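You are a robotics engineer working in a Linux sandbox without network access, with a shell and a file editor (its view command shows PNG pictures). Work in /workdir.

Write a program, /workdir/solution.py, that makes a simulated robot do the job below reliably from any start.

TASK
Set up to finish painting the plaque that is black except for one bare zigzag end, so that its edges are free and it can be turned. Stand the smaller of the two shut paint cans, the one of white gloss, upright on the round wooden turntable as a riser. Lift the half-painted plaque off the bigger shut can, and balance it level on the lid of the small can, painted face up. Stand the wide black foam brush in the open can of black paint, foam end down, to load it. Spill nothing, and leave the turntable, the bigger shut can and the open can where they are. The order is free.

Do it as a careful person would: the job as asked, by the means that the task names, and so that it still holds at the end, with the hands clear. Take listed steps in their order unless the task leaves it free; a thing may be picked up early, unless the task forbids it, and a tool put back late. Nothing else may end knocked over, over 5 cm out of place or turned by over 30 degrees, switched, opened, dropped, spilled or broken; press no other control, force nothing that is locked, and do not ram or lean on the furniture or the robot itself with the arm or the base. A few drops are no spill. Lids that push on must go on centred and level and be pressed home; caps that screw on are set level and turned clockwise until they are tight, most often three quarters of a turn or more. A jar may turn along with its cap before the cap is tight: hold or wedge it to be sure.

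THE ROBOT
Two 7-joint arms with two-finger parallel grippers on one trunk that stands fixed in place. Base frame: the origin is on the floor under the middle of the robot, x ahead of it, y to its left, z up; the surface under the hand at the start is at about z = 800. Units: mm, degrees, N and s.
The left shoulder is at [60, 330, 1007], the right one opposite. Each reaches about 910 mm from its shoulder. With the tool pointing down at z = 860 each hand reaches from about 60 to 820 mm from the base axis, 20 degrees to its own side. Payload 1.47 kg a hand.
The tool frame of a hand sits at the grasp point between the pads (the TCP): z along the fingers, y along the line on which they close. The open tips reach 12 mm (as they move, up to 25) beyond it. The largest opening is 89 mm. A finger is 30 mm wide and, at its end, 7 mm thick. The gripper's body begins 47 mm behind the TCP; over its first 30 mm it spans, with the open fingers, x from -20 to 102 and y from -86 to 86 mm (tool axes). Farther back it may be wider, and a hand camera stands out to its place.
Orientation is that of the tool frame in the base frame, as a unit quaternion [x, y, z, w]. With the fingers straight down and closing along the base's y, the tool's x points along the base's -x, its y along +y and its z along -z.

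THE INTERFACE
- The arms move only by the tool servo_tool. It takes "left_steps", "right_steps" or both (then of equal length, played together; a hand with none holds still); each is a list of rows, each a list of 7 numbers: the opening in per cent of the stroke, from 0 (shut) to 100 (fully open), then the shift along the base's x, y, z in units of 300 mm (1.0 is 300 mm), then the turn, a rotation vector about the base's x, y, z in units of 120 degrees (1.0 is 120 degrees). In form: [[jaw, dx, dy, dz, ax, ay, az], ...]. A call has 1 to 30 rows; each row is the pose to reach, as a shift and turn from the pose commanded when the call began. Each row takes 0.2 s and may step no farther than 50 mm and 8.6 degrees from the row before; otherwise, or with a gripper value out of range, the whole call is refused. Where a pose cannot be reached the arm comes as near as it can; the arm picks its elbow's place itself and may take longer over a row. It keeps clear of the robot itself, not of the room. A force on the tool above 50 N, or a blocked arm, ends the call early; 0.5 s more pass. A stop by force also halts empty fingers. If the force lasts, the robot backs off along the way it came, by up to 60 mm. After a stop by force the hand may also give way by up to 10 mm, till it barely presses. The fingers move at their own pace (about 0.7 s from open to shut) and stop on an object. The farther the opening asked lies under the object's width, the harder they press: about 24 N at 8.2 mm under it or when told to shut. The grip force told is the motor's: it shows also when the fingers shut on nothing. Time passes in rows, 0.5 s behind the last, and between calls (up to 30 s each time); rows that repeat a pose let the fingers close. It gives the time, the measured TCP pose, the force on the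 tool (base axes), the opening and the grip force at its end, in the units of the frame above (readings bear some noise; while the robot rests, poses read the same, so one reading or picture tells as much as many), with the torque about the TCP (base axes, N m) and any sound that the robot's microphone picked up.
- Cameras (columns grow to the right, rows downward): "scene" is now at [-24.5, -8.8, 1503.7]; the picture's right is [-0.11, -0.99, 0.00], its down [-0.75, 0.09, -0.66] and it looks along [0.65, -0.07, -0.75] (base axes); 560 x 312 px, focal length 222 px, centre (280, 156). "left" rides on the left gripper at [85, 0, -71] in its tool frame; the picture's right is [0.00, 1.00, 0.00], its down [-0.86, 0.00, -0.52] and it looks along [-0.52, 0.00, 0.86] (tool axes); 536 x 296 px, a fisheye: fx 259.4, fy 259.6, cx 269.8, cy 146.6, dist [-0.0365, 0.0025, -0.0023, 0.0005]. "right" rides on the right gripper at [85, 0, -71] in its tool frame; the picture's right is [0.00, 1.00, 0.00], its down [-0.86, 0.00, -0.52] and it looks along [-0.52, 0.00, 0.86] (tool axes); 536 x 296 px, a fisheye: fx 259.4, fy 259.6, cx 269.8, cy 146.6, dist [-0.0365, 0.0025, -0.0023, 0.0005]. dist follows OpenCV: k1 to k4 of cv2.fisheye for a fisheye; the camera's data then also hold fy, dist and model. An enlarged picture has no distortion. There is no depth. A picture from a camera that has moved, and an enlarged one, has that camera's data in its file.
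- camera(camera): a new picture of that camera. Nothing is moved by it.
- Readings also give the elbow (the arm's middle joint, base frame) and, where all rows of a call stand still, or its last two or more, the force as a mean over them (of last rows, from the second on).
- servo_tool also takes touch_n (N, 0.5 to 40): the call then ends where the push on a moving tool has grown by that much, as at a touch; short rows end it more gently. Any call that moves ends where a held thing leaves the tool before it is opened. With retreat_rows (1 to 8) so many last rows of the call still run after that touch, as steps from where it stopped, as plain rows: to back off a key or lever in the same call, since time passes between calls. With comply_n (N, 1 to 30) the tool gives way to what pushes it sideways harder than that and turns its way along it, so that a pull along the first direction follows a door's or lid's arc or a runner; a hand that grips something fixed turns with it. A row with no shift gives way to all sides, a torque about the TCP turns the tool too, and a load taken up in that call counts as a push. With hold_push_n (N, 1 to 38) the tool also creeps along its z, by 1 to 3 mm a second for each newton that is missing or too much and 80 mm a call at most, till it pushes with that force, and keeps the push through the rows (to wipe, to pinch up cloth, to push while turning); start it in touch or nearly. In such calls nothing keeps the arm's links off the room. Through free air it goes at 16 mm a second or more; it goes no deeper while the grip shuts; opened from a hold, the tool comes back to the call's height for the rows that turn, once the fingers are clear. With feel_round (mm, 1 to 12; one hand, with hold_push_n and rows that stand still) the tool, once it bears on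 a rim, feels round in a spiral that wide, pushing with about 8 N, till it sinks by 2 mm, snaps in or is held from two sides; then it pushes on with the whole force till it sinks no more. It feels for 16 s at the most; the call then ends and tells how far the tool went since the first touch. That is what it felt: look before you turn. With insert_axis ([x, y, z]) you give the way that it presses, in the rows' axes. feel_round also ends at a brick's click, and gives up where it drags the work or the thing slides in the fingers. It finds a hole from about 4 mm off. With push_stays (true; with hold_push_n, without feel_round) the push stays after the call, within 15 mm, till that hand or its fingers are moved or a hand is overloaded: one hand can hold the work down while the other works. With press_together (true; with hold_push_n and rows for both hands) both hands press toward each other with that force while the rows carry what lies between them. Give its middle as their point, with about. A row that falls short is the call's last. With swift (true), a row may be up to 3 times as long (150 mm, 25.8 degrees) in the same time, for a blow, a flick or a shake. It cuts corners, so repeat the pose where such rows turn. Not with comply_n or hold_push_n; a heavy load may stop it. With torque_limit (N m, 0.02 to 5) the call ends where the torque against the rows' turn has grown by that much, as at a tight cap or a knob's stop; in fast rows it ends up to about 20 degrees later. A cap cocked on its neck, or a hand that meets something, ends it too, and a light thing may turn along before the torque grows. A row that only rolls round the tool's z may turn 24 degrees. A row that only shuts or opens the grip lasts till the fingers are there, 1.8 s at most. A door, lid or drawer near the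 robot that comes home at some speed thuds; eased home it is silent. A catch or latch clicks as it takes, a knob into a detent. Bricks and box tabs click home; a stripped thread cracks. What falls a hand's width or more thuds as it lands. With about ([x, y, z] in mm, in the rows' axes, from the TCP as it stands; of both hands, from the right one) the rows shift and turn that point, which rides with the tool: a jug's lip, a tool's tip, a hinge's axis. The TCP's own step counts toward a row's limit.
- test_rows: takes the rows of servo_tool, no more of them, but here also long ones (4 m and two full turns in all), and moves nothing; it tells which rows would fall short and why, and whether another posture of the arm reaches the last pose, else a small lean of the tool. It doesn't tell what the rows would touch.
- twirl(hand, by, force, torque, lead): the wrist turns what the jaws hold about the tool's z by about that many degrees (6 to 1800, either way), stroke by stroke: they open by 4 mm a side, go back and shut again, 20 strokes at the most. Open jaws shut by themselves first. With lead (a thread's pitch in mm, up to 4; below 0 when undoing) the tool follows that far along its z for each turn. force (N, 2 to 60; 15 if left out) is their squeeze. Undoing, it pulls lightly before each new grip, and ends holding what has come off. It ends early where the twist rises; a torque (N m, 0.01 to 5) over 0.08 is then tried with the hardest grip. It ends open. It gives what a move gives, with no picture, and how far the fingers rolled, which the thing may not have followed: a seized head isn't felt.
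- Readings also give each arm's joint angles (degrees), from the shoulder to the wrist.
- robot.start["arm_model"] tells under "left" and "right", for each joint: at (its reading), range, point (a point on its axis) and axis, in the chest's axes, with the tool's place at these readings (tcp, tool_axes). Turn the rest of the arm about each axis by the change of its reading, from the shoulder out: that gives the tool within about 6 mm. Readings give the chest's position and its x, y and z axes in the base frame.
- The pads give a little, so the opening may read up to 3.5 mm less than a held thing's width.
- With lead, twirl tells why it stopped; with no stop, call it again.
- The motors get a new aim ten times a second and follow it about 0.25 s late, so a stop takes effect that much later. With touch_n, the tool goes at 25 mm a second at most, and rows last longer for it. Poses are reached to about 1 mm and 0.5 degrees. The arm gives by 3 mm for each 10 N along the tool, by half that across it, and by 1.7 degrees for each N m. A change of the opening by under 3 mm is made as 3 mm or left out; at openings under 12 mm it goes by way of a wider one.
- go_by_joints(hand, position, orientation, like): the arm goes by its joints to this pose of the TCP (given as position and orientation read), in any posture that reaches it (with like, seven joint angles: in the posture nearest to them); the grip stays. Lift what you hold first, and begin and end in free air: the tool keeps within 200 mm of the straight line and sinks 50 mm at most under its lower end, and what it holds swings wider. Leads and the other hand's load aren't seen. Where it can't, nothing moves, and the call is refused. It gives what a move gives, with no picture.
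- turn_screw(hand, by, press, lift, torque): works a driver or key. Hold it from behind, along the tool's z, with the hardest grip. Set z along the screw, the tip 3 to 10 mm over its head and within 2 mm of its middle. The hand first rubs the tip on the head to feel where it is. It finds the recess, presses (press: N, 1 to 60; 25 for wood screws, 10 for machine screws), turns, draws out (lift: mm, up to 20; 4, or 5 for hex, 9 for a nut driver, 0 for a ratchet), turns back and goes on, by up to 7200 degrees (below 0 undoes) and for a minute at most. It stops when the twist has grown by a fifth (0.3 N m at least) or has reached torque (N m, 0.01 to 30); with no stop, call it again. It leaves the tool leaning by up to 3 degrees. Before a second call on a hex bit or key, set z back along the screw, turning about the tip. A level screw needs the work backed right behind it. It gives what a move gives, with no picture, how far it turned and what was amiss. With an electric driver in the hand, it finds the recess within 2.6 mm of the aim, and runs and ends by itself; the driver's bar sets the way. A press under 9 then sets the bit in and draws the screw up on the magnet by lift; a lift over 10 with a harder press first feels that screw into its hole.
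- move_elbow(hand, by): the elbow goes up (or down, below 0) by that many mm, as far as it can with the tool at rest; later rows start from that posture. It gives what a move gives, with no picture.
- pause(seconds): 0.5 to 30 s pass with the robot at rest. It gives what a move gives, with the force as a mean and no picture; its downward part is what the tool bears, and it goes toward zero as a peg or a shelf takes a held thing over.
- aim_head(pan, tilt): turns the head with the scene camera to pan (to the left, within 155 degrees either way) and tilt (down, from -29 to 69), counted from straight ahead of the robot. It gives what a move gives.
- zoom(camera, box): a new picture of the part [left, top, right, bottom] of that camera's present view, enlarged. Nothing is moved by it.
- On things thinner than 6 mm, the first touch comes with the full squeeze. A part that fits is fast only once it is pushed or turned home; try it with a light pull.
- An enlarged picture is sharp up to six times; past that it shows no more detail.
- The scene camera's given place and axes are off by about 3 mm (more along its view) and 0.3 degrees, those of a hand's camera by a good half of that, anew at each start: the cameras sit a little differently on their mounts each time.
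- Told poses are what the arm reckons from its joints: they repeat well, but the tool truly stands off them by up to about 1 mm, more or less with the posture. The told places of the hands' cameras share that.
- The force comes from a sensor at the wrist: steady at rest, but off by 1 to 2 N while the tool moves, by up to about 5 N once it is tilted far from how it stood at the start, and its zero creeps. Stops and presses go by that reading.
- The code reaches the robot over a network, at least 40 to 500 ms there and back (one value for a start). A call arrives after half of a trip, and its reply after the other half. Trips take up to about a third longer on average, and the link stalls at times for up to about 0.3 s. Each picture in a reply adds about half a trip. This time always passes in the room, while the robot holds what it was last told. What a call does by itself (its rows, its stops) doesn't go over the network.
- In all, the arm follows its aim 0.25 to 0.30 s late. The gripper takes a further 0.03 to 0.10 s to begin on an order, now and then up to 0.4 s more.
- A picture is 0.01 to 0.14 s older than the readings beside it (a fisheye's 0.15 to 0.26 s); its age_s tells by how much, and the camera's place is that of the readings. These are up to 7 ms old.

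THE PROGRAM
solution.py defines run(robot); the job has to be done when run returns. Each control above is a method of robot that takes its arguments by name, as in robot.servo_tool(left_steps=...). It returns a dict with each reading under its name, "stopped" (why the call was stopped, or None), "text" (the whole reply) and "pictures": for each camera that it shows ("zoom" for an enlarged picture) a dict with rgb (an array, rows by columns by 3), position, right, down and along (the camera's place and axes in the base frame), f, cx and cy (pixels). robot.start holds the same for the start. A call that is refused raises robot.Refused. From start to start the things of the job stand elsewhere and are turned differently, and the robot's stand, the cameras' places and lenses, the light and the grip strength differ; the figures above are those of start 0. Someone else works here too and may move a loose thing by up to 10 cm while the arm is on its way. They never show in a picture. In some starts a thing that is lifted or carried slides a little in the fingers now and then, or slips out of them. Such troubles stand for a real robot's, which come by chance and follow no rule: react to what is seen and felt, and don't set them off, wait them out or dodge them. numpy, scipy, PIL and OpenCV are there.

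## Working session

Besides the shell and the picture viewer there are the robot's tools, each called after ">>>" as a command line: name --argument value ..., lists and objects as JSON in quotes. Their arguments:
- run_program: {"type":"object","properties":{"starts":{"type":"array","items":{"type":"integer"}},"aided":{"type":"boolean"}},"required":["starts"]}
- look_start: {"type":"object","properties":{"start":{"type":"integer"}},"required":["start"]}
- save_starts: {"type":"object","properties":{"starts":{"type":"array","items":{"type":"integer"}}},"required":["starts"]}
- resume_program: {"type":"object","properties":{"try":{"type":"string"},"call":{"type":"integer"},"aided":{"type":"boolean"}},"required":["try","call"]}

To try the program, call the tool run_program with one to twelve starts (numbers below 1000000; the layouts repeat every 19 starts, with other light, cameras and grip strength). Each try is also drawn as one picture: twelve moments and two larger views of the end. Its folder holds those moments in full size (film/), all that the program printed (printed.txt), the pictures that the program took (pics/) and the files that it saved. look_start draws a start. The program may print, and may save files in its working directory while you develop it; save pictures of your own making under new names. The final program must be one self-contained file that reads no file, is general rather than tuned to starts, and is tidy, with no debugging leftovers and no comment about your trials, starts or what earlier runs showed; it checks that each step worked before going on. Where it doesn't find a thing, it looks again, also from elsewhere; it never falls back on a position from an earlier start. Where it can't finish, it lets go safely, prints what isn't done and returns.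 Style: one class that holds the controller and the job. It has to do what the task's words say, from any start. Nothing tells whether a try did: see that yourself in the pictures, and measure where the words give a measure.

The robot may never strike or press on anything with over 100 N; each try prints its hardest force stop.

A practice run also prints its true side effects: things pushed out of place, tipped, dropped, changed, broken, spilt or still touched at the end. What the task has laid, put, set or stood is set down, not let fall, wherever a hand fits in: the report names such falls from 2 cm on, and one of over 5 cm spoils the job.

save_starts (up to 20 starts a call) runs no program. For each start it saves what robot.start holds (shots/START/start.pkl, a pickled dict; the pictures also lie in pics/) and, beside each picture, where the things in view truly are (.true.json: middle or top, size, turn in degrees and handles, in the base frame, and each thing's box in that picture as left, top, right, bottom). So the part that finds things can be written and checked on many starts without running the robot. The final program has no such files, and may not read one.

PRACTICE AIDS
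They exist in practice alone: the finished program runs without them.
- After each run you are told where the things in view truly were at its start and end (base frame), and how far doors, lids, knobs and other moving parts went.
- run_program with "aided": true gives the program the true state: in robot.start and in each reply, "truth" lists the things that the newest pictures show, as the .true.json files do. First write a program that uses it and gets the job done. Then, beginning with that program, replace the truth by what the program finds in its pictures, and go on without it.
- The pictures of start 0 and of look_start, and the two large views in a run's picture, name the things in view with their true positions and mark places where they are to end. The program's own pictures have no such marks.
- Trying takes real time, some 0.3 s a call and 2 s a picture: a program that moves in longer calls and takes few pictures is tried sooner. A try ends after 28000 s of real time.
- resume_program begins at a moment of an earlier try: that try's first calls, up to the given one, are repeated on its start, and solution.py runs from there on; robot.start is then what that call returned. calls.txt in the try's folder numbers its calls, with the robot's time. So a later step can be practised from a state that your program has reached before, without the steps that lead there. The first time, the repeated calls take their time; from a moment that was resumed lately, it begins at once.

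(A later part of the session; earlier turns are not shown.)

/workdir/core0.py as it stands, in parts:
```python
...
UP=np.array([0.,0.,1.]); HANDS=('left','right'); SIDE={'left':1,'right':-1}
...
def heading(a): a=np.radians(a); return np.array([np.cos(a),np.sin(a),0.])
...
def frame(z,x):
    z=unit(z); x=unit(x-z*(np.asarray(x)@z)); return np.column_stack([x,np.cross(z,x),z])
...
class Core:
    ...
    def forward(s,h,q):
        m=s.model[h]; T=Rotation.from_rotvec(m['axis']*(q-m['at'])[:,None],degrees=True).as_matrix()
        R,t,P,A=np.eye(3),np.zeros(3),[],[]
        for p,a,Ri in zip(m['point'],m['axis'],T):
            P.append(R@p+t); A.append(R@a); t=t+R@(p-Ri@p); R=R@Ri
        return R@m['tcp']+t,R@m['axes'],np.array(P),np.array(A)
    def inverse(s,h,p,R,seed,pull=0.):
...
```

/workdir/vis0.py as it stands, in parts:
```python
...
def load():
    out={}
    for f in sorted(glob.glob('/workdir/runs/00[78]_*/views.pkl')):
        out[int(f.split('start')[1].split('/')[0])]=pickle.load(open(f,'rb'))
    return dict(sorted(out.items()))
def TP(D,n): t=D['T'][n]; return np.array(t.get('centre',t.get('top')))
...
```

View /workdir/v/a.png

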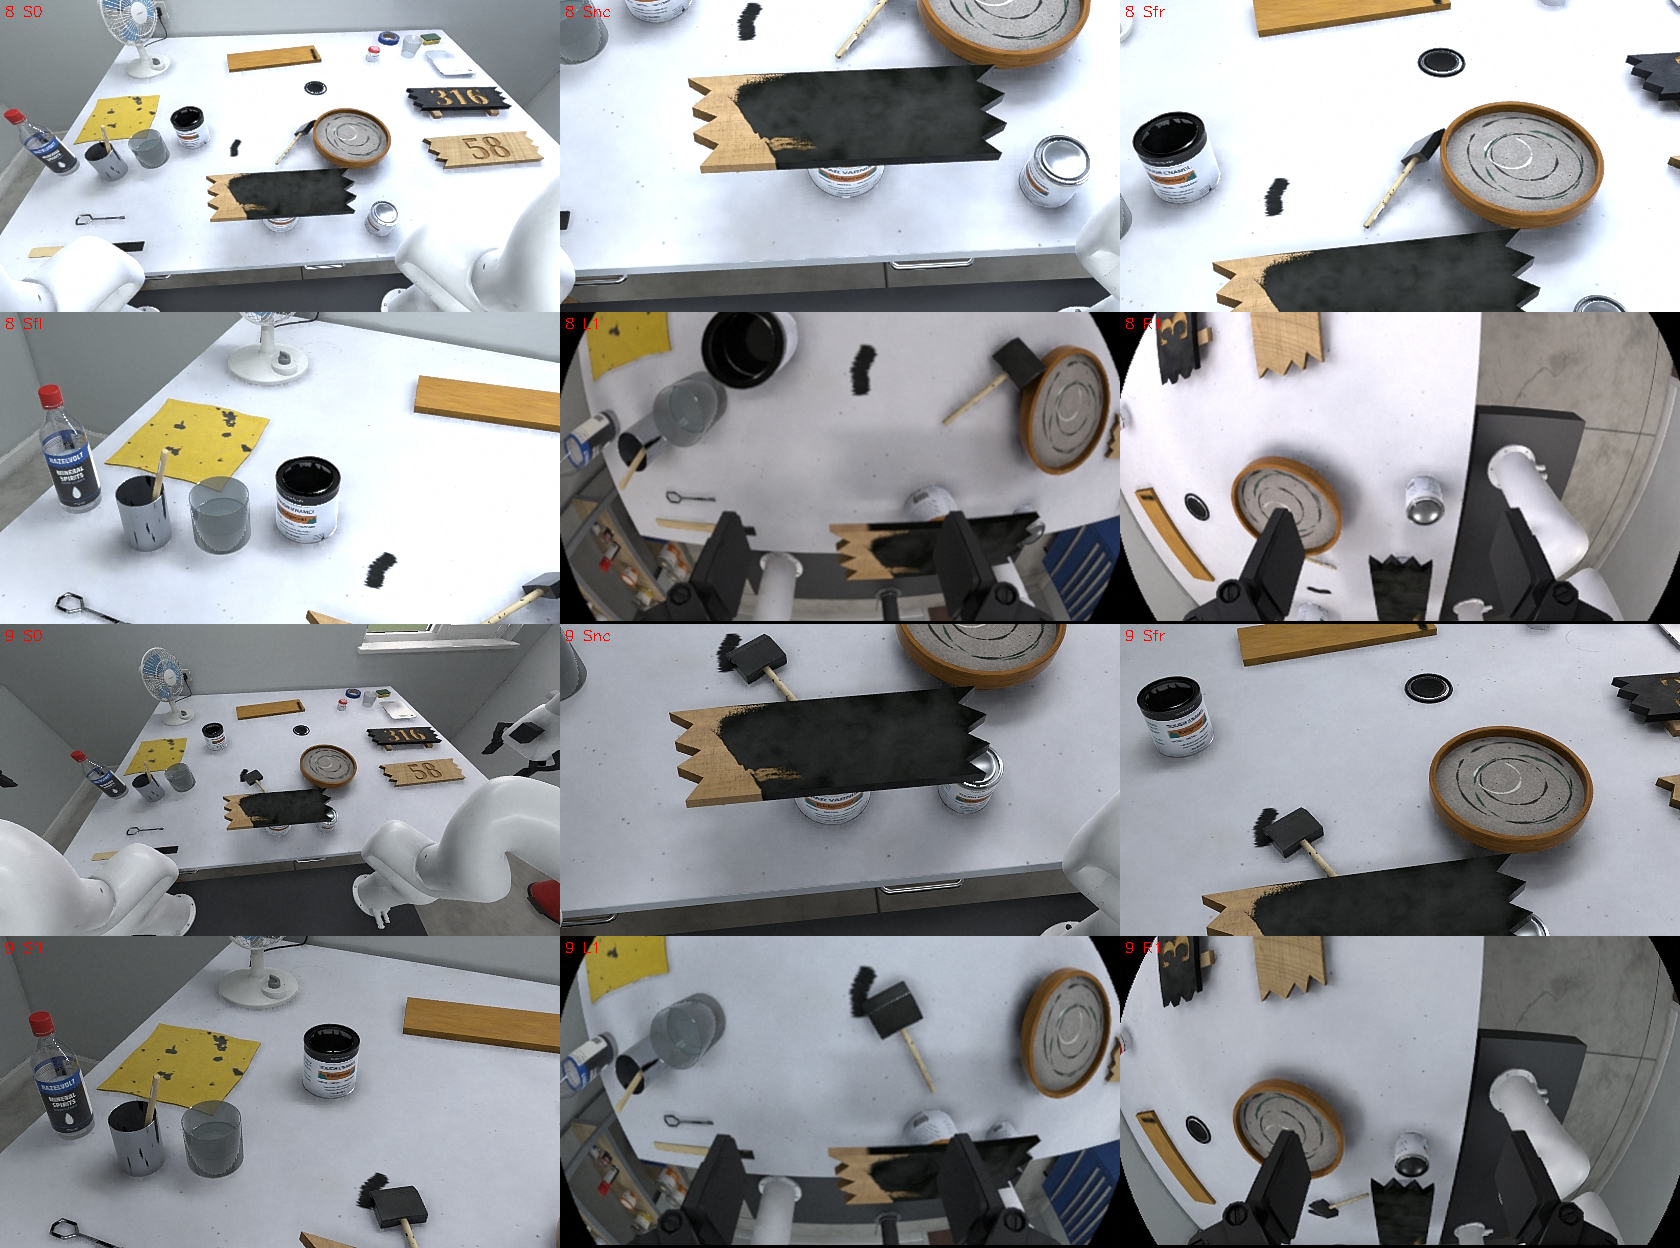

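```bash
cd /workdir && cat tab.py && python3 tab.py; python3 - <<'E'
from vis0 import *
DD=load()
for n,t in DD[8]['T'].items(): print(t)
E
```

```text
import json,pickle,glob,sys
import numpy as np
def truth(s):
    T={}
    for c in ['scene','left','right']:
        for t in json.load(open(f'shots/{s}/pics/000_{c}.true.json'))['things']:
            T.setdefault(t['name'],t)
    return T
if __name__=='__main__':
  for s in range(19):
    T=truth(s)
    st=pickle.load(open(f'shots/{s}/start.pkl','rb'))
    print('---',s,st['left_position'],st['right_position'],st['head pan, tilt'],st['chest position'],st['pictures']['scene']['position'],st['pictures']['scene']['f'])
    for n in sorted(T):
        t=T[n]
        print('   %-24s'%n,t.get('centre',t.get('top')),t.get('size'),t.get('yaw'),t.get('tilt'),t.get('foot_top_z'),{k:v for k,v in t.items() if k not in('name','centre','top','size','yaw','tilt','foot_top_z','box')})
--- 0 [318.4, 30.3, 1150.8] [273.0, -281.0, 1195.1] [-6.5, 48.9] [0.2, 0.0, 1007.1] [ -24.5   -8.8 1503.7] 222.5
   black enamel can         [841.0, 406.0, 854.0] [111.0, 111.0, 109.0] 153.0 0 [800.0, 909.0] {}
   half-painted plaque      [380.0, 20.0, 921.0] [399.0, 130.0, 19.0] -90.0 0 [911.0, 930.0] {}
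   turntable                [634.0, -239.0, 857.0] [164.0, 164.0] -90.0 None None {}
   varnish can              [380.0, 20.0, 854.0] [111.0, 111.0, 109.0] -90.0 0 [800.0, 909.0] {}
   white enamel can         [345.0, -580.0, 836.0] [75.0, 75.0, 73.0] 34.0 0 [800.0, 873.0] {}
   white enamel can lid     [345.0, -580.0, 872.0] [69.0, 69.0, 7.0] 34.0 0 [868.0, 875.0] {}
   wide foam brush          [634.0, 52.0, 809.0] [185.0, 60.0, 11.0] -82.0 177 [799.0, 819.0] {}
--- 1 [383.6, 79.1, 1125.4] [370.4, -277.9, 1130.8] [-9.4, 45.4] [-0.2, -0.1, 1007.0] [ -22.1  -13.3 1508.4] 216.3
   black enamel can         [843.0, 359.0, 854.0] [111.0, 111.0, 109.0] 147.0 0 [800.0, 909.0] {}
   half-painted plaque      [330.0, -30.0, 921.0] [399.0, 130.0, 19.0] -90.0 0 [911.0, 930.0] {}
   middle table drawer      [410.0, -150.0, 701.0] None None None None {'handles': [[199.0, -150.0, 715.0]], 'moves': 'slides', 'axis': [-1.0, 0.0, 0.0], 'now': 0.0, 'shut_open': [0.0, 320.0]}
   painting turntable       [584.0, -289.0, 819.0] [200.0, 200.0, 38.0] -90.0 0 [800.0, 838.0] {}
   turntable                [584.0, -289.0, 857.0] [164.0, 164.0] -90.0 None None {}
   turntable tray           [584.0, -289.0, 851.0] None None None None {'handles': [[457.0, -289.0, 867.0]], 'moves': 'turns', 'axis': [0.0, 0.0, 1.0], 'pivot': [584.0, -289.0, 840.0], 'now': -0.0, 'shut_open': [0.0, 360.0]}
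   varnish can              [330.0, -30.0, 854.0] [111.0, 111.0, 109.0] -90.0 0 [800.0, 909.0] {}
   white enamel can         [227.0, -456.0, 836.0] [75.0, 75.0, 73.0] -53.0 0 [800.0, 873.0] {}
   white enamel can lid     [227.0, -456.0, 872.0] [69.0, 69.0, 7.0] -53.0 0 [868.0, 875.0] {}
   wide foam brush          [491.0, 300.0, 808.0] [185.0, 60.0, 11.0] 145.0 2 [800.0, 817.0] {}
   wide foam brush head     [423.0, 348.0, 811.0] None None None None {'corners': [[469.0, 361.0, 821.0], [409.0, 391.0, 812.0], [378.0, 346.0, 811.0], [426.0, 300.0, 811.0]], 'top_z': 822.0}
--- 2 [365.6, 140.0, 1177.8] [325.4, -217.6, 1216.0] [2.5, 52.0] [-0.1, -0.0, 1007.1] [ -27.     3.3 1499.4] 227.8
   black enamel can         [782.0, 161.0, 854.0] [111.0, 111.0, 109.0] 116.0 0 [800.0, 909.0] {}
   half-painted plaque      [330.0, 70.0, 921.0] [399.0, 130.0, 19.0] -90.0 0 [911.0, 930.0] {}
   turntable                [584.0, -189.0, 857.0] [164.0, 164.0] -90.0 None None {}
   turntable tray           [584.0, -189.0, 851.0] None None None None {'handles': [[457.0, -189.0, 867.0]], 'moves': 'turns', 'axis': [0.0, 0.0, 1.0], 'pivot': [584.0, -189.0, 840.0], 'now': -0.0, 'shut_open': [0.0, 360.0]}
   varnish can              [330.0, 70.0, 854.0] [111.0, 111.0, 109.0] -90.0 0 [800.0, 909.0] {}
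   white enamel can         [375.0, -234.0, 836.0] [75.0, 75.0, 73.0] -35.0 0 [800.0, 873.0] {}
   white enamel can lid     [375.0, -234.0, 872.0] [69.0, 69.0, 7.0] -35.0 0 [868.0, 875.0] {}
   wide foam brush          [536.0, 49.0, 808.0] [185.0, 60.0, 11.0] -47.0 2 [800.0, 817.0] {}
--- 3 [390.5, 31.1, 1099.8] [287.5, -265.8, 1198.9] [-17.3, 60.1] [-0.2, -0.3, 1007.2] [ -38.4  -19.8 1489.5] 202.0
   black enamel can         [844.0, 356.0, 854.0] [111.0, 111.0, 109.0] 35.0 0 [800.0, 909.0] {}
   half-painted plaque      [330.0, 20.0, 921.0] [399.0, 130.0, 19.0] -90.0 0 [911.0, 930.0] {}
   middle table drawer      [411.0, -100.0, 701.0] None None None None {'handles': [[199.0, -100.0, 715.0]], 'moves': 'slides', 'axis': [-1.0, 0.0, 0.0], 'now': 0.0, 'shut_open': [0.0, 320.0]}
   turntable                [584.0, -239.0, 857.0] [164.0, 164.0] -90.0 None None {}
   turntable tray           [584.0, -239.0, 851.0] None None None None {'handles': [[457.0, -239.0, 867.0]], 'moves': 'turns', 'axis': [0.0, 0.0, 1.0], 'pivot': [584.0, -239.0, 840.0], 'now': -0.0, 'shut_open': [0.0, 360.0]}
   varnish can              [330.0, 20.0, 854.0] [111.0, 111.0, 109.0] -90.0 0 [800.0, 909.0] {}
   white enamel can         [345.0, -597.0, 836.0] [75.0, 75.0, 73.0] 24.0 0 [800.0, 873.0] {}
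   white enamel can lid     [345.0, -597.0, 872.0] [69.0, 69.0, 7.0] 24.0 0 [868.0, 875.0] {}
   wide foam brush          [628.0, 225.0, 808.0] [185.0, 60.0, 11.0] 154.0 2 [800.0, 817.0] {}
   wide foam brush head     [553.0, 261.0, 811.0] None None None None {'corners': [[597.0, 281.0, 821.0], [533.0, 302.0, 812.0], [509.0, 253.0, 811.0], [564.0, 215.0, 811.0]], 'top_z': 822.0}
--- 4 [366.9, 135.5, 1145.8] [329.1, -211.7, 1151.0] [-8.6, 52.7] [-0.0, -0.1, 1007.2] [ -28.4  -11.1 1498.6] 247.1
   black enamel can         [726.0, 395.0, 854.0] [111.0, 111.0, 109.0] 176.0 0 [800.0, 909.0] {}
   half-painted plaque      [330.0, 70.0, 921.0] [399.0, 130.0, 19.0] -90.0 0 [911.0, 930.0] {}
   painting turntable       [584.0, -189.0, 819.0] [200.0, 200.0, 38.0] -90.0 0 [800.0, 838.0] {}
   turntable                [584.0, -189.0, 857.0] [164.0, 164.0] -90.0 None None {}
   turntable tray           [584.0, -189.0, 851.0] None None None None {'handles': [[457.0, -189.0, 867.0]], 'moves': 'turns', 'axis': [0.0, 0.0, 1.0], 'pivot': [584.0, -189.0, 840.0], 'now': -0.0, 'shut_open': [0.0, 360.0]}
   varnish can              [330.0, 70.0, 854.0] [111.0, 111.0, 109.0] -90.0 0 [800.0, 909.0] {}
   white enamel can         [259.0, -469.0, 836.0] [75.0, 75.0, 73.0] 118.0 0 [800.0, 873.0] {}
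   white enamel can lid     [259.0, -469.0, 872.0] [69.0, 69.0, 7.0] 118.0 0 [868.0, 875.0] {}
   wide foam brush          [538.0, 336.0, 808.0] [185.0, 60.0, 11.0] 10.0 2 [800.0, 817.0] {}
--- 5 [378.5, 100.0, 1187.9] [326.6, -216.2, 1135.9] [-19.4, 55.7] [-0.1, -0.2, 1006.9] [ -34.7  -23.6 1494.7] 254.5
   black enamel can         [813.0, 186.0, 854.0] [111.0, 111.0, 109.0] -127.0 0 [800.0, 909.0] {}
   half-painted plaque      [330.0, 20.0, 921.0] [399.0, 130.0, 19.0] -90.0 0 [911.0, 930.0] {}
   turntable                [584.0, -239.0, 857.0] [164.0, 164.0] -90.0 None None {}
   turntable tray           [584.0, -239.0, 851.0] None None None None {'handles': [[457.0, -239.0, 867.0]], 'moves': 'turns', 'axis': [0.0, 0.0, 1.0], 'pivot': [584.0, -239.0, 840.0], 'now': -0.0, 'shut_open': [0.0, 360.0]}
   varnish can              [330.0, 20.0, 854.0] [111.0, 111.0, 109.0] -90.0 0 [800.0, 909.0] {}
   white enamel can         [266.0, -267.0, 836.0] [75.0, 75.0, 73.0] 81.0 0 [800.0, 873.0] {}
   white enamel can lid     [266.0, -267.0, 872.0] [69.0, 69.0, 7.0] 81.0 0 [868.0, 875.0] {}
   wide foam brush          [685.0, 185.0, 808.0] [185.0, 60.0, 11.0] 61.0 2 [800.0, 817.0] {}
--- 6 [391.4, -14.6, 1150.2] [288.9, -264.6, 1220.4] [-10.1, 57.3] [0.0, -0.0, 1007.0] [ -33.4  -12.2 1492.8] 230.4
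   black enamel can         [716.0, 347.0, 854.0] [111.0, 111.0, 109.0] 111.0 0 [800.0, 909.0] {}
   half-painted plaque      [330.0, 20.0, 921.0] [399.0, 130.0, 19.0] -90.0 0 [911.0, 930.0] {}
   turntable                [584.0, -239.0, 857.0] [164.0, 164.0] -90.0 None None {}
   turntable tray           [584.0, -239.0, 851.0] None None None None {'handles': [[457.0, -239.0, 867.0]], 'moves': 'turns', 'axis': [0.0, 0.0, 1.0], 'pivot': [584.0, -239.0, 840.0], 'now': -0.0, 'shut_open': [0.0, 360.0]}
   varnish can              [330.0, 20.0, 854.0] [111.0, 111.0, 109.0] -90.0 0 [800.0, 909.0] {}
   white enamel can         [237.0, -579.0, 836.0] [75.0, 75.0, 73.0] 94.0 0 [800.0, 873.0] {}
   white enamel can lid     [237.0, -579.0, 872.0] [69.0, 69.0, 7.0] 94.0 0 [868.0, 875.0] {}
   wide foam brush          [544.0, 42.0, 808.0] [185.0, 60.0, 11.0] 28.0 2 [800.0, 817.0] {}
   wide foam brush head     [618.0, 81.0, 811.0] None None None None {'corners': [[663.0, 74.0, 812.0], [637.0, 122.0, 811.0], [574.0, 100.0, 811.0], [609.0, 34.0, 821.0]], 'top_z': 823.0}
--- 7 [383.5, 79.3, 1171.7] [334.6, -203.4, 1219.4] [-19.6, 49.9] [-0.0, -0.1, 1007.0] [ -29.4  -25.8 1502.2] 213.4
   black enamel can         [832.0, 166.0, 854.0] [111.0, 111.0, 109.0] -107.0 0 [800.0, 909.0] {}
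   half-painted plaque      [380.0, -30.0, 921.0] [399.0, 130.0, 19.0] -90.0 0 [911.0, 930.0] {}
   turntable                [634.0, -289.0, 857.0] [164.0, 164.0] -90.0 None None {}
   varnish can              [380.0, -30.0, 854.0] [111.0, 111.0, 109.0] -90.0 0 [800.0, 909.0] {}
   white enamel can         [350.0, -238.0, 836.0] [75.0, 75.0, 73.0] 53.0 0 [800.0, 873.0] {}
   white enamel can lid     [350.0, -238.0, 872.0] [69.0, 69.0, 7.0] 53.0 0 [868.0, 875.0] {}
   wide foam brush          [616.0, 237.0, 808.0] [185.0, 60.0, 11.0] 57.0 2 [800.0, 817.0] {}
--- 8 [388.7, 47.2, 1100.1] [321.8, -222.8, 1176.8] [-8.1, 49.0] [-0.1, -0.1, 1007.1] [ -24.9  -11.  1503.4] 257.8
   black enamel can         [665.0, 271.0, 854.0] [111.0, 111.0, 109.0] -97.0 0 [800.0, 909.0] {}
   half-painted plaque      [330.0, -30.0, 921.0] [399.0, 130.0, 19.0] -90.0 0 [911.0, 930.0] {}
   middle table drawer      [410.0, -150.0, 701.0] None None None None {'handles': [[199.0, -150.0, 715.0]], 'moves': 'slides', 'axis': [-1.0, 0.0, 0.0], 'now': 0.0, 'shut_open': [0.0, 320.0]}
   turntable                [584.0, -289.0, 857.0] [164.0, 164.0] -90.0 None None {}
   turntable tray           [584.0, -289.0, 851.0] None None None None {'handles': [[457.0, -289.0, 867.0]], 'moves': 'turns', 'axis': [0.0, 0.0, 1.0], 'pivot': [584.0, -289.0, 840.0], 'now': 0.0, 'shut_open': [0.0, 360.0]}
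   varnish can              [330.0, -30.0, 854.0] [111.0, 111.0, 109.0] -90.0 0 [800.0, 909.0] {}
   white enamel can         [282.0, -308.0, 836.0] [75.0, 75.0, 73.0] -162.0 0 [800.0, 873.0] {}
   white enamel can lid     [282.0, -308.0, 872.0] [69.0, 69.0, 7.0] -162.0 0 [868.0, 875.0] {}
   wide foam brush          [588.0, -86.0, 822.0] [185.0, 60.0, 11.0] -41.0 53 [778.0, 867.0] {}
   wide foam brush head     [650.0, -140.0, 839.0] None None None None {'corners': [[690.0, -145.0, 823.0], [651.0, -100.0, 811.0], [604.0, -141.0, 856.0], [653.0, -174.0, 866.0]], 'top_z': 877.0}
--- 9 [385.4, 72.0, 1196.6] [338.9, -196.6, 1182.6] [3.2, 47.4] [0.0, 0.0, 1007.1] [ -22.8    4.4 1505.7] 187.9
   black enamel can         [860.0, 275.0, 854.0] [111.0, 111.0, 109.0] -54.0 0 [800.0, 909.0] {}
   half-painted plaque      [330.0, -30.0, 921.0] [399.0, 130.0, 19.0] -90.0 0 [911.0, 930.0] {}
   turntable                [584.0, -289.0, 857.0] [164.0, 164.0] -90.0 None None {}
   turntable tray           [584.0, -289.0, 851.0] None None None None {'handles': [[457.0, -289.0, 867.0]], 'moves': 'turns', 'axis': [0.0, 0.0, 1.0], 'pivot': [584.0, -289.0, 840.0], 'now': -0.0, 'shut_open': [0.0, 360.0]}
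   varnish can              [330.0, -30.0, 854.0] [111.0, 111.0, 109.0] -90.0 0 [800.0, 909.0] {}
   white enamel can         [310.0, -218.0, 836.0] [75.0, 75.0, 73.0] -87.0 0 [800.0, 873.0] {}
   white enamel can lid     [310.0, -218.0, 872.0] [69.0, 69.0, 7.0] -87.0 0 [868.0, 875.0] {}
   wide foam brush          [508.0, 26.0, 808.0] [185.0, 60.0, 11.0] 31.0 2 [800.0, 817.0] {}
   wide foam brush head     [579.0, 69.0, 811.0] None None None None {'corners': [[624.0, 64.0, 812.0], [596.0, 111.0, 811.0], [534.0, 85.0, 811.0], [573.0, 21.0, 821.0]], 'top_z': 823.0}
--- 10 [315.0, 57.7, 1229.1] [363.1, -286.9, 1135.6] [-8.1, 50.6] [-0.1, -0.0, 1007.0] [ -26.3  -10.8 1501.4] 255.7
   black enamel can         [779.0, 111.0, 854.0] [111.0, 111.0, 109.0] -117.0 0 [800.0, 909.0] {}
   half-painted plaque      [330.0, 20.0, 921.0] [399.0, 130.0, 19.0] -90.0 0 [911.0, 930.0] {}
   turntable                [584.0, -239.0, 857.0] [164.0, 164.0] -90.0 None None {}
   turntable tray           [584.0, -239.0, 851.0] None None None None {'handles': [[457.0, -239.0, 867.0]], 'moves': 'turns', 'axis': [0.0, 0.0, 1.0], 'pivot': [584.0, -239.0, 840.0], 'now': -0.0, 'shut_open': [0.0, 360.0]}
   varnish can              [330.0, 20.0, 854.0] [111.0, 111.0, 109.0] -90.0 0 [800.0, 909.0] {}
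   white enamel can         [243.0, -309.0, 836.0] [75.0, 75.0, 73.0] 134.0 0 [800.0, 873.0] {}
   white enamel can lid     [243.0, -309.0, 872.0] [69.0, 69.0, 7.0] 134.0 0 [868.0, 875.0] {}
   wide foam brush          [559.0, 259.0, 808.0] [185.0, 60.0, 11.0] 67.0 2 [800.0, 817.0] {}
--- 11 [319.7, -21.9, 1149.9] [346.7, -306.8, 1139.7] [-24.7, 53.0] [0.1, 0.0, 1006.9] [ -34.6  -31.  1498.2] 191.8
   black enamel can         [917.0, 225.0, 854.0] [111.0, 111.0, 109.0] -50.0 0 [800.0, 909.0] {}
   half-painted plaque      [330.0, -30.0, 921.0] [399.0, 130.0, 19.0] -90.0 0 [911.0, 930.0] {}
   turntable                [584.0, -289.0, 857.0] [164.0, 164.0] -90.0 None None {}
   turntable tray           [584.0, -289.0, 851.0] None None None None {'handles': [[457.0, -289.0, 867.0]], 'moves': 'turns', 'axis': [0.0, 0.0, 1.0], 'pivot': [584.0, -289.0, 840.0], 'now': -0.0, 'shut_open': [0.0, 360.0]}
   varnish can              [330.0, -30.0, 854.0] [111.0, 111.0, 109.0] -90.0 0 [800.0, 909.0] {}
   white enamel can         [309.0, -586.0, 836.0] [75.0, 75.0, 73.0] -109.0 0 [800.0, 873.0] {}
   white enamel can lid     [309.0, -586.0, 872.0] [69.0, 69.0, 7.0] -109.0 0 [868.0, 875.0] {}
   wide foam brush          [545.0, -51.0, 808.0] [185.0, 60.0, 11.0] -122.0 2 [800.0, 817.0] {}
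   wide foam brush head     [501.0, -122.0, 811.0] None None None None {'corners': [[549.0, -116.0, 811.0], [485.0, -77.0, 821.0], [459.0, -138.0, 812.0], [505.0, -167.0, 811.0]], 'top_z': 823.0}
--- 12 [389.3, 36.0, 1099.9] [389.6, -388.8, 1140.1] [-19.0, 47.3] [-0.2, 0.0, 1007.1] [ -26.9  -25.8 1505.7] 205.2
   black enamel can         [767.0, 121.0, 854.0] [111.0, 111.0, 109.0] 144.0 0 [800.0, 909.0] {}
   half-painted plaque      [330.0, -30.0, 921.0] [399.0, 130.0, 19.0] -90.0 0 [911.0, 930.0] {}
   middle table drawer      [411.0, -150.0, 701.0] None None None None {'handles': [[199.0, -150.0, 715.0]], 'moves': 'slides', 'axis': [-1.0, 0.0, 0.0], 'now': 0.0, 'shut_open': [0.0, 320.0]}
   painting turntable       [584.0, -289.0, 819.0] [200.0, 200.0, 38.0] -90.0 0 [800.0, 838.0] {}
   turntable                [584.0, -289.0, 857.0] [164.0, 164.0] -90.0 None None {}
   turntable tray           [584.0, -289.0, 851.0] None None None None {'handles': [[457.0, -289.0, 867.0]], 'moves': 'turns', 'axis': [0.0, 0.0, 1.0], 'pivot': [584.0, -289.0, 840.0], 'now': -0.0, 'shut_open': [0.0, 360.0]}
   varnish can              [330.0, -30.0, 854.0] [111.0, 111.0, 109.0] -90.0 0 [800.0, 909.0] {}
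   white enamel can         [276.0, -379.0, 836.0] [75.0, 75.0, 73.0] -20.0 0 [800.0, 873.0] {}
   white enamel can lid     [276.0, -379.0, 872.0] [69.0, 69.0, 7.0] -20.0 0 [868.0, 875.0] {}
   wide foam brush          [519.0, 133.0, 808.0] [185.0, 60.0, 11.0] 9.0 2 [800.0, 817.0] {}
   wide foam brush head     [601.0, 146.0, 811.0] None None None None {'corners': [[641.0, 125.0, 812.0], [633.0, 178.0, 811.0], [566.0, 178.0, 811.0], [577.0, 104.0, 811.0]], 'top_z': 822.0}
--- 13 [317.9, 37.6, 1147.2] [296.0, -256.3, 1217.1] [-1.4, 42.1] [-0.0, -0.0, 1007.0] [ -18.5   -2.1 1513.2] 188.4
   black enamel can         [777.0, 38.0, 854.0] [111.0, 111.0, 109.0] -14.0 0 [800.0, 909.0] {}
   half-painted plaque      [380.0, 20.0, 921.0] [399.0, 130.0, 19.0] -90.0 0 [911.0, 930.0] {}
   turntable                [634.0, -239.0, 857.0] [164.0, 164.0] -90.0 None None {}
   varnish can              [380.0, 20.0, 854.0] [111.0, 111.0, 109.0] -90.0 0 [800.0, 909.0] {}
   white enamel can         [453.0, -415.0, 836.0] [75.0, 75.0, 73.0] -20.0 0 [800.0, 873.0] {}
   white enamel can lid     [453.0, -415.0, 872.0] [69.0, 69.0, 7.0] -20.0 0 [868.0, 875.0] {}
   wide foam brush          [562.0, 286.0, 808.0] [185.0, 60.0, 11.0] 107.0 2 [800.0, 817.0] {}
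--- 14 [320.3, 8.7, 1210.3] [125.7, -725.4, 1162.7] [-12.7, 48.4] [-0.0, -0.3, 1006.9] [ -25.5  -17.3 1504.3] 236.3
   black enamel can         [823.0, 146.0, 854.0] [111.0, 111.0, 109.0] -4.0 0 [800.0, 909.0] {}
   half-painted plaque      [330.0, -30.0, 921.0] [399.0, 130.0, 19.0] -90.0 0 [911.0, 930.0] {}
   sanding block            [300.0, -950.0, 815.0] [110.0, 62.0, 30.0] -90.0 0 [800.0, 830.0] {}
   turntable                [584.0, -289.0, 857.0] [164.0, 164.0] -90.0 None None {}
   varnish can              [330.0, -30.0, 854.0] [111.0, 111.0, 109.0] -90.0 0 [800.0, 909.0] {}
   white enamel can         [261.0, -455.0, 836.0] [75.0, 75.0, 73.0] -11.0 0 [800.0, 873.0] {}
   white enamel can lid     [261.0, -455.0, 872.0] [69.0, 69.0, 7.0] -11.0 0 [868.0, 875.0] {}
   wide foam brush          [488.0, 83.0, 808.0] [185.0, 60.0, 11.0] 145.0 2 [800.0, 817.0] {}
   wide foam brush head     [420.0, 131.0, 811.0] None None None None {'corners': [[466.0, 144.0, 821.0], [406.0, 174.0, 812.0], [375.0, 130.0, 811.0], [423.0, 83.0, 811.0]], 'top_z': 822.0}
--- 15 [380.0, 95.0, 1159.4] [316.3, -230.3, 1156.4] [-4.3, 53.5] [0.2, -0.0, 1007.0] [ -28.6   -5.5 1497.5] 255.3
   black enamel can         [845.0, 97.0, 854.0] [111.0, 111.0, 109.0] -152.0 0 [800.0, 909.0] {}
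   half-painted plaque      [330.0, -30.0, 921.0] [399.0, 130.0, 19.0] -90.0 0 [911.0, 930.0] {}
   painting turntable       [584.0, -289.0, 819.0] [200.0, 200.0, 38.0] -90.0 0 [800.0, 838.0] {}
   turntable                [584.0, -289.0, 857.0] [164.0, 164.0] -90.0 None None {}
   turntable tray           [584.0, -289.0, 851.0] None None None None {'handles': [[457.0, -289.0, 867.0]], 'moves': 'turns', 'axis': [0.0, 0.0, 1.0], 'pivot': [584.0, -289.0, 840.0], 'now': -0.0, 'shut_open': [0.0, 360.0]}
   varnish can              [330.0, -30.0, 854.0] [111.0, 111.0, 109.0] -90.0 0 [800.0, 909.0] {}
   white enamel can         [304.0, -180.0, 836.0] [75.0, 75.0, 73.0] 40.0 0 [800.0, 873.0] {}
   white enamel can lid     [304.0, -180.0, 872.0] [69.0, 69.0, 7.0] 40.0 0 [868.0, 875.0] {}
   wide foam brush          [541.0, -32.0, 808.0] [185.0, 60.0, 11.0] -118.0 2 [800.0, 817.0] {}
   wide foam brush head     [502.0, -106.0, 811.0] None None None None {'corners': [[549.0, -96.0, 811.0], [483.0, -61.0, 811.0], [461.0, -125.0, 812.0], [509.0, -150.0, 811.0]], 'top_z': 822.0}
--- 16 [389.2, 42.7, 1099.7] [327.1, -213.6, 1166.5] [-7.3, 44.5] [-0.2, 0.0, 1006.9] [ -20.9  -10.4 1509.8] 207.3
   black enamel can         [866.0, 185.0, 854.0] [111.0, 111.0, 109.0] -152.0 0 [800.0, 909.0] {}
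   half-painted plaque      [330.0, 20.0, 921.0] [399.0, 130.0, 19.0] -90.0 0 [911.0, 930.0] {}
   middle table drawer      [411.0, -100.0, 701.0] None None None None {'handles': [[199.0, -100.0, 715.0]], 'moves': 'slides', 'axis': [-1.0, 0.0, 0.0], 'now': 0.0, 'shut_open': [0.0, 320.0]}
   turntable                [584.0, -239.0, 857.0] [164.0, 164.0] -90.0 None None {}
   turntable tray           [584.0, -239.0, 851.0] None None None None {'handles': [[457.0, -239.0, 867.0]], 'moves': 'turns', 'axis': [0.0, 0.0, 1.0], 'pivot': [584.0, -239.0, 840.0], 'now': -0.0, 'shut_open': [0.0, 360.0]}
   varnish can              [330.0, 20.0, 854.0] [111.0, 111.0, 109.0] -90.0 0 [800.0, 909.0] {}
   white enamel can         [359.0, -493.0, 836.0] [75.0, 75.0, 73.0] 108.0 0 [800.0, 873.0] {}
   white enamel can lid     [359.0, -493.0, 872.0] [69.0, 69.0, 7.0] 108.0 0 [868.0, 875.0] {}
   wide foam brush          [634.0, 138.0, 808.0] [185.0, 60.0, 11.0] 25.0 2 [800.0, 817.0] {}
   wide foam brush head     [710.0, 173.0, 811.0] None None None None {'corners': [[754.0, 163.0, 812.0], [731.0, 213.0, 811.0], [667.0, 194.0, 821.0], [698.0, 126.0, 821.0]], 'top_z': 823.0}
--- 17 [456.8, 73.9, 1139.1] [317.3, -230.4, 1196.5] [-6.5, 53.8] [0.1, -0.1, 1007.1] [ -29.1   -8.3 1497.2] 234.0
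   black enamel can         [739.0, 374.0, 854.0] [111.0, 111.0, 109.0] -175.0 0 [800.0, 909.0] {}
   half-painted plaque      [330.0, -30.0, 921.0] [399.0, 130.0, 19.0] -90.0 0 [911.0, 930.0] {}
   turntable                [584.0, -289.0, 857.0] [164.0, 164.0] -90.0 None None {}
   turntable tray           [584.0, -289.0, 851.0] None None None None {'handles': [[457.0, -289.0, 867.0]], 'moves': 'turns', 'axis': [0.0, 0.0, 1.0], 'pivot': [584.0, -289.0, 840.0], 'now': -0.0, 'shut_open': [0.0, 360.0]}
   varnish can              [330.0, -30.0, 854.0] [111.0, 111.0, 109.0] -90.0 0 [800.0, 909.0] {}
   white enamel can         [492.0, -451.0, 836.0] [75.0, 75.0, 73.0] -115.0 0 [800.0, 873.0] {}
   white enamel can lid     [492.0, -451.0, 872.0] [69.0, 69.0, 7.0] -115.0 0 [868.0, 875.0] {}
   wide foam brush          [485.0, 220.0, 808.0] [185.0, 60.0, 11.0] -126.0 2 [800.0, 817.0] {}
   wide foam brush head     [435.0, 153.0, 811.0] None None None None {'corners': [[483.0, 155.0, 811.0], [423.0, 199.0, 821.0], [392.0, 139.0, 812.0], [436.0, 107.0, 811.0]], 'top_z': 823.0}
--- 18 [370.7, 126.2, 1191.3] [353.6, -168.2, 1182.5] [2.9, 43.2] [-0.2, 0.0, 1006.9] [ -19.4    4.1 1511.6] 259.4
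   black enamel can         [773.0, 237.0, 854.0] [111.0, 111.0, 109.0] 28.0 0 [800.0, 909.0] {}
   half-painted plaque      [330.0, 70.0, 921.0] [399.0, 130.0, 19.0] -90.0 0 [911.0, 930.0] {}
   turntable                [584.0, -189.0, 857.0] [164.0, 164.0] -90.0 None None {}
   turntable tray           [584.0, -189.0, 851.0] None None None None {'handles': [[457.0, -189.0, 867.0]], 'moves': 'turns', 'axis': [0.0, 0.0, 1.0], 'pivot': [584.0, -189.0, 840.0], 'now': -0.0, 'shut_open': [0.0, 360.0]}
   varnish can              [330.0, 70.0, 854.0] [111.0, 111.0, 109.0] -90.0 0 [800.0, 909.0] {}
   white enamel can         [436.0, -378.0, 836.0] [75.0, 75.0, 73.0] 40.0 0 [800.0, 873.0] {}
   white enamel can lid     [436.0, -378.0, 872.0] [69.0, 69.0, 7.0] 40.0 0 [868.0, 875.0] {}
   wide foam brush          [576.0, 281.0, 808.0] [185.0, 60.0, 11.0] -48.0 2 [800.0, 817.0] {}
{'name': 'white enamel can', 'centre': [282.0, -308.0, 836.0], 'size': [75.0, 75.0, 73.0], 'yaw': -162.0, 'tilt': 0, 'foot_top_z': [800.0, 873.0]}
{'name': 'turntable', 'top': [584.0, -289.0, 857.0], 'size': [164.0, 164.0], 'yaw': -90.0}
{'name': 'half-painted plaque', 'centre': [330.0, -30.0, 921.0], 'size': [399.0, 130.0, 19.0], 'yaw': -90.0, 'tilt': 0, 'foot_top_z': [911.0, 930.0]}
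{'name': 'white enamel can lid', 'centre': [282.0, -308.0, 872.0], 'size': [69.0, 69.0, 7.0], 'yaw': -162.0, 'tilt': 0, 'foot_top_z': [868.0, 875.0]}
{'name': 'wide foam brush', 'centre': [588.0, -86.0, 822.0], 'size': [185.0, 60.0, 11.0], 'yaw': -41.0, 'tilt': 53, 'foot_top_z': [778.0, 867.0]}
{'name': 'black enamel can', 'centre': [665.0, 271.0, 854.0], 'size': [111.0, 111.0, 109.0], 'yaw': -97.0, 'tilt': 0, 'foot_top_z': [800.0, 909.0]}
{'name': 'varnish can', 'centre': [330.0, -30.0, 854.0], 'size': [111.0, 111.0, 109.0], 'yaw': -90.0, 'tilt': 0, 'foot_top_z': [800.0, 909.0]}
{'name': 'wide foam brush head', 'centre': [650.0, -140.0, 839.0], 'corners': [[690.0, -145.0, 823.0], [651.0, -100.0, 811.0], [604.0, -141.0, 856.0], [653.0, -174.0, 866.0]], 'top_z': 877.0}
{'name': 'turntable tray', 'centre': [584.0, -289.0, 851.0], 'handles': [[457.0, -289.0, 867.0]], 'moves': 'turns', 'axis': [0.0, 0.0, 1.0], 'pivot': [584.0, -289.0, 840.0], 'now': 0.0, 'shut_open': [0.0, 360.0]}
{'name': 'middle table drawer', 'centre': [410.0, -150.0, 701.0], 'handles': [[199.0, -150.0, 715.0]], 'moves': 'slides', 'axis': [-1.0, 0.0, 0.0], 'now': 0.0, 'shut_open': [0.0, 320.0]}
{'name': 'lid', 'centre': [550.0, 680.0, 1035.0], 'size': [35.0, 35.0, 22.0], 'yaw': -50.0, 'tilt': 0, 'foot_top_z': [1024.0, 1046.0]}
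{'name': 'spirits bottle', 'centre': [550.0, 680.0, 921.0], 'size': [76.0, 76.0, 243.0], 'yaw': -50.0, 'tilt': 0, 'foot_top_z': [800.0, 1043.0]}
{'name': 'paint can key', 'centre': [350.0, 498.0, 803.0], 'size': [145.0, 38.0, 8.0], 'yaw': -90.0, 'tilt': 0, 'foot_top_z': [799.0, 807.0]}
{'name': 'stir stick', 'centre': [260.0, 500.0, 802.0], 'size': [300.0, 27.0, 4.0], 'yaw': -90.0, 'tilt': 0, 'foot_top_z': [800.0, 804.0]}
{'name': 'narrow foam brush', 'centre': [525.0, 479.0, 919.0], 'size': [183.0, 25.0, 16.0], 'yaw': 90.0, 'tilt': 108, 'foot_top_z': [830.0, 1009.0]}
{'name': 'brush pot', 'centre': [525.0, 515.0, 852.0], 'size': [80.0, 80.0, 105.0], 'yaw': -90.0, 'tilt': 0, 'foot_top_z': [800.0, 905.0]}
{'name': 'bare plaque', 'centre': [535.0, -770.0, 809.0], 'size': [399.0, 130.0, 19.0], 'yaw': -88.0, 'tilt': 0, 'foot_top_z': [800.0, 819.0]}
{'name': 'sanding block', 'centre': [300.0, -950.0, 815.0], 'size': [110.0, 62.0, 30.0], 'yaw': -90.0, 'tilt': 0, 'foot_top_z': [800.0, 830.0]}
{'name': 'rinsing tub', 'centre': [575.0, 395.0, 847.0], 'size': [100.0, 100.0, 95.0], 'yaw': -90.0, 'tilt': 0, 'foot_top_z': [800.0, 895.0]}
{'name': 'painting turntable', 'centre': [584.0, -289.0, 819.0], 'size': [200.0, 200.0, 38.0], 'yaw': -90.0, 'tilt': 0, 'foot_top_z': [800.0, 838.0]}
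```

```bash
cd /workdir && python3 - <<'E'
from vis0 import *
import types
DD=load(); st=DD[3]['start']
b=Core(types.SimpleNamespace(start=st))
np.set_printoptions(suppress=True,precision=1,linewidth=160)
for h in HANDS:
    print(h,b.model[h]['range'].T)
    for q in ([0,0,0,0,0,0,0],[0,20,0,90,0,70,0]):
        t,R,P,A=b.forward(h,np.array(q,float)); print(t,R.T); print(np.hstack([P,A]))
print(b.mount)
print(st['text'][:1500])
E
nproc; free -g
```

```text
left [[-175. -116. -175.   -3. -175.  -95. -175.]
 [ 175.  118.  175.  181.  175.  178.  175.]]
[ -41.2  329.7 1889.4] [[-1. -0. -0.]
 [ 0. -1. -0.]
 [-0. -0.  1.]]
[[  59.8  329.7 1007.2    0.     0.    -1. ]
 [  59.8  329.7 1007.2   -0.     1.     0. ]
 [  59.8  329.7 1300.2   -0.     0.    -1. ]
 [ 112.3  329.7 1300.2   -0.     1.     0. ]
 [  34.9  329.7 1642.7   -0.     0.    -1. ]
 [  34.9  329.7 1642.7   -0.     1.     0. ]
 [ -41.2  329.7 1739.6    0.     0.    -1. ]]
[633.8 329.8 973.4] [[ 1.  0.  0.]
 [ 0. -1.  0.]
 [ 0. -0. -1.]]
[[  59.8  329.7 1007.2    0.     0.    -1. ]
 [  59.8  329.7 1007.2   -0.     1.     0. ]
 [ 160.   329.7 1282.5   -0.3    0.    -0.9]
 [ 209.4  329.7 1264.5   -0.     1.     0. ]
 [ 557.7  329.7 1220.2   -0.9   -0.     0.3]
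 [ 557.7  329.7 1220.2   -0.     1.    -0. ]
 [ 633.7  329.8 1123.2   -0.     0.     1. ]]
right [[-175. -116. -175.   -3. -175.  -95. -175.]
 [ 175.  118.  175.  181.  175.  178.  175.]]
[ -41.  -330.3 1889.6] [[-1.  0.  0.]
 [-0. -1. -0.]
 [ 0. -0.  1.]]
[[  59.8 -330.3 1007.2    0.     0.     1. ]
 [  59.8 -330.3 1007.2    0.     1.     0. ]
 [  59.8 -330.3 1300.2    0.    -0.     1. ]
 [ 112.3 -330.4 1300.2    0.     1.     0. ]
 [  34.9 -330.3 1642.8    0.    -0.     1. ]
 [  34.9 -330.3 1642.8    0.     1.     0. ]
 [ -41.1 -330.3 1739.8    0.    -0.     1. ]]
[ 633.6 -330.4  973.4] [[ 1. -0. -0.]
 [-0. -1.  0.]
 [-0. -0. -1.]]
[[  59.8 -330.3 1007.2    0.     0.     1. ]
 [  59.8 -330.3 1007.2    0.     1.     0. ]
 [ 160.  -330.3 1282.5    0.3   -0.     0.9]
 [ 209.4 -330.4 1264.6    0.     1.     0. ]
 [ 557.8 -330.3 1220.2    0.9   -0.    -0.3]
 [ 557.8 -330.3 1220.2    0.     1.    -0. ]
 [ 633.7 -330.4 1123.2   -0.    -0.    -1. ]]
{'left': (array([ 84.8,  -0.1, -71.1]), array([[ 0. , -0.9, -0.5],
       [ 1. ,  0. ,  0. ],
       [-0. , -0.5,  0.9]])), 'right': (array([ 84.6,  -1.1, -69.5]), array([[ 0. , -0.9, -0.5],
       [ 1. ,  0. ,  0. ],
       [ 0. , -0.5,  0.9]]))}
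t: 0.0
left_position: [390.5, 31.1, 1099.8]
left_orientation: [0.0, 1.0, 0.0, 0.0]
left_force: [0.0, 0.0, 0.0]
left_wrist_torque: [0.0, 0.0, 0.0]
left_width: 88.8
left_grasp_force: 0.1
left_joint angles: [-1.9, -8.2, 40.3, 101.8, 5.3, 84.5, -142.3]
left_elbow: [58.8, 296.0, 1303.0]
right_position: [287.5, -265.8, 1198.9]
right_orientation: [0.0, 1.0, 0.0, -0.001]
right_force: [0.0, 0.0, 0.0]
right_wrist_torque: [0.0, 0.0, 0.0]
right_width: 88.8
right_grasp_force: 0.0
right_joint angles: [61.2, -44.4, -20.7, 110.2, -15.4, 111.6, -139.7]
right_elbow: [-6.0, -487.9, 1250.8]
chest position: [-0.2, -0.3, 1007.2]
chest axes: [[1.0, 0.0, 0.0], [0.0, 1.0, 0.0], [0.0, 0.0, 1.0]]
head pan, tilt: [-17.3, 60.1]
2
               total        used        free      shared  buff/cache   available
Mem:               3           0           3           0           0           3
Swap:              0           0           0
```

```bash
cd /workdir && cat > plan0.py <<'E'
from vis0 import *
import types,time
from scipy.spatial import cKDTree
np.set_printoptions(suppress=True,precision=0,linewidth=170)
def cyl(c,r,z0,z1,s=7):
    g=np.mgrid[-r:r+1:s,-r:r+1:s].reshape(2,-1).T; g=g[np.hypot(*g.T)<r]
    a=np.linspace(0,2*np.pi,int(2*np.pi*r/s),endpoint=False); ring=r*np.c_[np.cos(a),np.sin(a)]
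    return np.vstack([np.c_[g+c[:2],np.full(len(g),z1)]]+[np.c_[ring+c[:2],np.full(len(ring),z)] for z in np.arange(z1,z0,-s)])
def slab(c,yaw,z0,z1):
    g=np.mgrid[-200:200.1:8,-65:65.1:6.5,z0:z1+.1:(z1-z0)/2].reshape(3,-1).T
    return np.c_[g[:,:1]*heading(yaw)[:2]+g[:,1:2]*heading(yaw+90)[:2]+c[:2],g[:,2]]
def hand_spheres(w):
    S=[(0,0,-105,45),(0,0,-145,46),(0,0,-190,50),(0,0,-235,50),(0,0,-270,50),(90,0,-81,27),(55,0,-95,22),(-47,0,-100,24),(0,0,-65,26)]
    for s in (-1,1): S+=[(8,s*(w/2+4),10,8),(-8,s*(w/2+4),10,8),(0,s*(w/2+8),-6,16),(0,s*(w/2+14),-25,17),(0,s*(36+.35*w),-47,21),(0,s*28,-65,26)]
    return np.array(S,float)
def arm_spheres(b,h,q):
    t,R,P,A=b.forward(h,q)
    return np.array([[*(P[4]+k*A[4]),48] for k in (60,120,180,240)]+[[*(P[5]+k*A[5]),50] for k in (-20,20)])
def clear(tree,S): return (tree.query(S[:,:3])[0]-S[:,3]).min()
def world(D,after):
    pl=TP(D,'half-painted plaque'); tt=TP(D,'turntable'); o=pl-[330,-30,0]; o[2]=0
    P=[cyl(pl,55.5,800,911),cyl(tt,127,800,867),cyl(TP(D,'black enamel can'),55.5,800,909),cyl(o+[575,395,0],55,800,895),cyl(o+[525,515,0],40,800,905),cyl(o+[550,680,0],38,800,1043),
       o+np.linspace([525,500,860],[525,450,1010],30),o+np.linspace([525,505,860],[525,460,1010],30)]
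    P+=[slab(tt,90,932,951)] if after else [slab(pl,90,911,930),cyl(TP(D,'white enamel can'),37.5,800,875)]
    return cKDTree(np.vstack(P))
def tosph(p,R,S): return np.c_[p+S[:,:3]@R.T,S[:,3]]
if __name__=='__main__':
  DD=load()
  for s,D in DD.items():
    b=Core(types.SimpleNamespace(start=D['start'])); can=TP(D,'black enamel can')
    for after in (0,1):
        tree=world(D,after); out=[]
        for name,wr,lean in (('pl',(0,10),12),('pl',(0,10),25),('up',(115,45),0),('um',(-115,45),0)):
            best=(-99,)
            for az in range(-75,76,15):
                a=heading(az); l=np.radians(lean); up=UP*np.cos(l)+a*np.sin(l); R=frame(a*np.cos(l)-UP*np.sin(l),up)
                p=np.array([can[0],can[1],807])-a*min(15,100*np.tan(l))+180*up-19*R[:,2]
                azs=-np.degrees(np.arctan2(p[1]-330,p[0]-60))
                q=b.inverse('left',p,R,np.array([azs,30,0,80,*wr,-wr[0]]),.5)
                if q is None or abs(q[4]-wr[0])>60: continue
                c=clear(tree,np.vstack([tosph(p,R,hand_spheres(11)[:5]),arm_spheres(b,'left',q)]))
                if c>best[0]: best=(round(c),az,q)
            out.append(f'{name}{lean} {best[:2]}')
        print(s,after,can[:2],' | '.join(out))
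E
python3 plan0.py
```

```text
0 0 [841. 406.] pl12 (58, 30) | pl25 (69, 15) | up0 (42, 0) | um0 (59, 30)
0 1 [841. 406.] pl12 (58, 30) | pl25 (69, 15) | up0 (42, 0) | um0 (59, 30)
1 0 [843. 359.] pl12 (57, 30) | pl25 (69, 15) | up0 (33, -60) | um0 (59, 30)
1 1 [843. 359.] pl12 (57, 30) | pl25 (69, 15) | up0 (59, 30) | um0 (59, 30)
2 0 [782. 161.] pl12 (64, -45) | pl25 (69, -75) | up0 (59, -75) | um0 (59, 0)
2 1 [782. 161.] pl12 (64, -45) | pl25 (69, -75) | up0 (59, -75) | um0 (59, 0)
3 0 [844. 356.] pl12 (64, 15) | pl25 (69, -15) | up0 (33, -15) | um0 (59, 15)
3 1 [844. 356.] pl12 (64, 15) | pl25 (69, -15) | up0 (52, 30) | um0 (59, 15)
4 0 [726. 395.] pl12 (64, 30) | pl25 (69, 0) | up0 (43, -15) | um0 (59, 45)
4 1 [726. 395.] pl12 (64, 15) | pl25 (69, 0) | up0 (49, 60) | um0 (59, 15)
5 0 [813. 186.] pl12 (64, -15) | pl25 (69, -75) | up0 (59, -75) | um0 (59, 0)
5 1 [813. 186.] pl12 (64, -15) | pl25 (69, -75) | up0 (59, -75) | um0 (59, 0)
6 0 [716. 347.] pl12 (64, 30) | pl25 (69, 0) | up0 (44, -15) | um0 (59, 45)
6 1 [716. 347.] pl12 (64, 15) | pl25 (69, 0) | up0 (53, 60) | um0 (59, 15)
7 0 [832. 166.] pl12 (64, 0) | pl25 (69, -60) | up0 (50, -30) | um0 (59, 0)
7 1 [832. 166.] pl12 (64, 0) | pl25 (69, -60) | up0 (50, -30) | um0 (59, 0)
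8 0 [665. 271.] pl12 (64, -15) | pl25 (69, 0) | up0 (56, -15) | um0 (59, 60)
8 1 [665. 271.] pl12 (64, -15) | pl25 (69, 0) | up0 (56, -15) | um0 (59, 15)
9 0 [860. 275.] pl12 (64, 15) | pl25 (69, -45) | up0 (42, -15) | um0 (59, 0)
9 1 [860. 275.] pl12 (64, 15) | pl25 (69, -45) | up0 (42, -15) | um0 (59, 0)
10 0 [779. 111.] pl12 (64, -45) | pl25 (69, -45) | up0 (59, -75) | um0 (59, 0)
10 1 [779. 111.] pl12 (64, -45) | pl25 (69, -45) | up0 (59, -75) | um0 (59, 0)
11 0 [917. 225.] pl12 (64, 0) | pl25 (-99,) | up0 (59, -45) | um0 (59, 0)
11 1 [917. 225.] pl12 (64, 0) | pl25 (-99,) | up0 (59, -45) | um0 (59, 0)
12 0 [767. 121.] pl12 (64, -15) | pl25 (69, -45) | up0 (59, -75) | um0 (59, 15)
12 1 [767. 121.] pl12 (64, -15) | pl25 (69, -45) | up0 (59, -75) | um0 (59, 0)
13 0 [777.  38.] pl12 (64, -60) | pl25 (69, -75) | up0 (59, -75) | um0 (59, -60)
13 1 [777.  38.] pl12 (64, -60) | pl25 (69, -75) | up0 (59, -75) | um0 (59, -60)
14 0 [823. 146.] pl12 (64, -15) | pl25 (69, -75) | up0 (59, -75) | um0 (59, 0)
14 1 [823. 146.] pl12 (64, -15) | pl25 (69, -75) | up0 (59, -75) | um0 (59, 0)
16 0 [866. 185.] pl12 (64, -15) | pl25 (69, -45) | up0 (59, -60) | um0 (59, 0)
16 1 [866. 185.] pl12 (64, -15) | pl25 (69, -45) | up0 (59, -60) | um0 (59, 0)
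17 0 [739. 374.] pl12 (64, 30) | pl25 (69, -75) | up0 (15, 45) | um0 (59, 45)
17 1 [739. 374.] pl12 (64, 30) | pl25 (69, -75) | up0 (46, 45) | um0 (59, 45)
18 0 [773. 237.] pl12 (64, -45) | pl25 (69, -75) | up0 (59, -75) | um0 (59, 15)
18 1 [773. 237.] pl12 (64, -45) | pl25 (69, -75) | up0 (59, -75) | um0 (59, 0)
34 0 [845.  97.] pl12 (64, -30) | pl25 (69, -60) | up0 (59, -75) | um0 (59, 0)
34 1 [845.  97.] pl12 (64, -30) | pl25 (69, -60) | up0 (59, -75) | um0 (59, 0)
```

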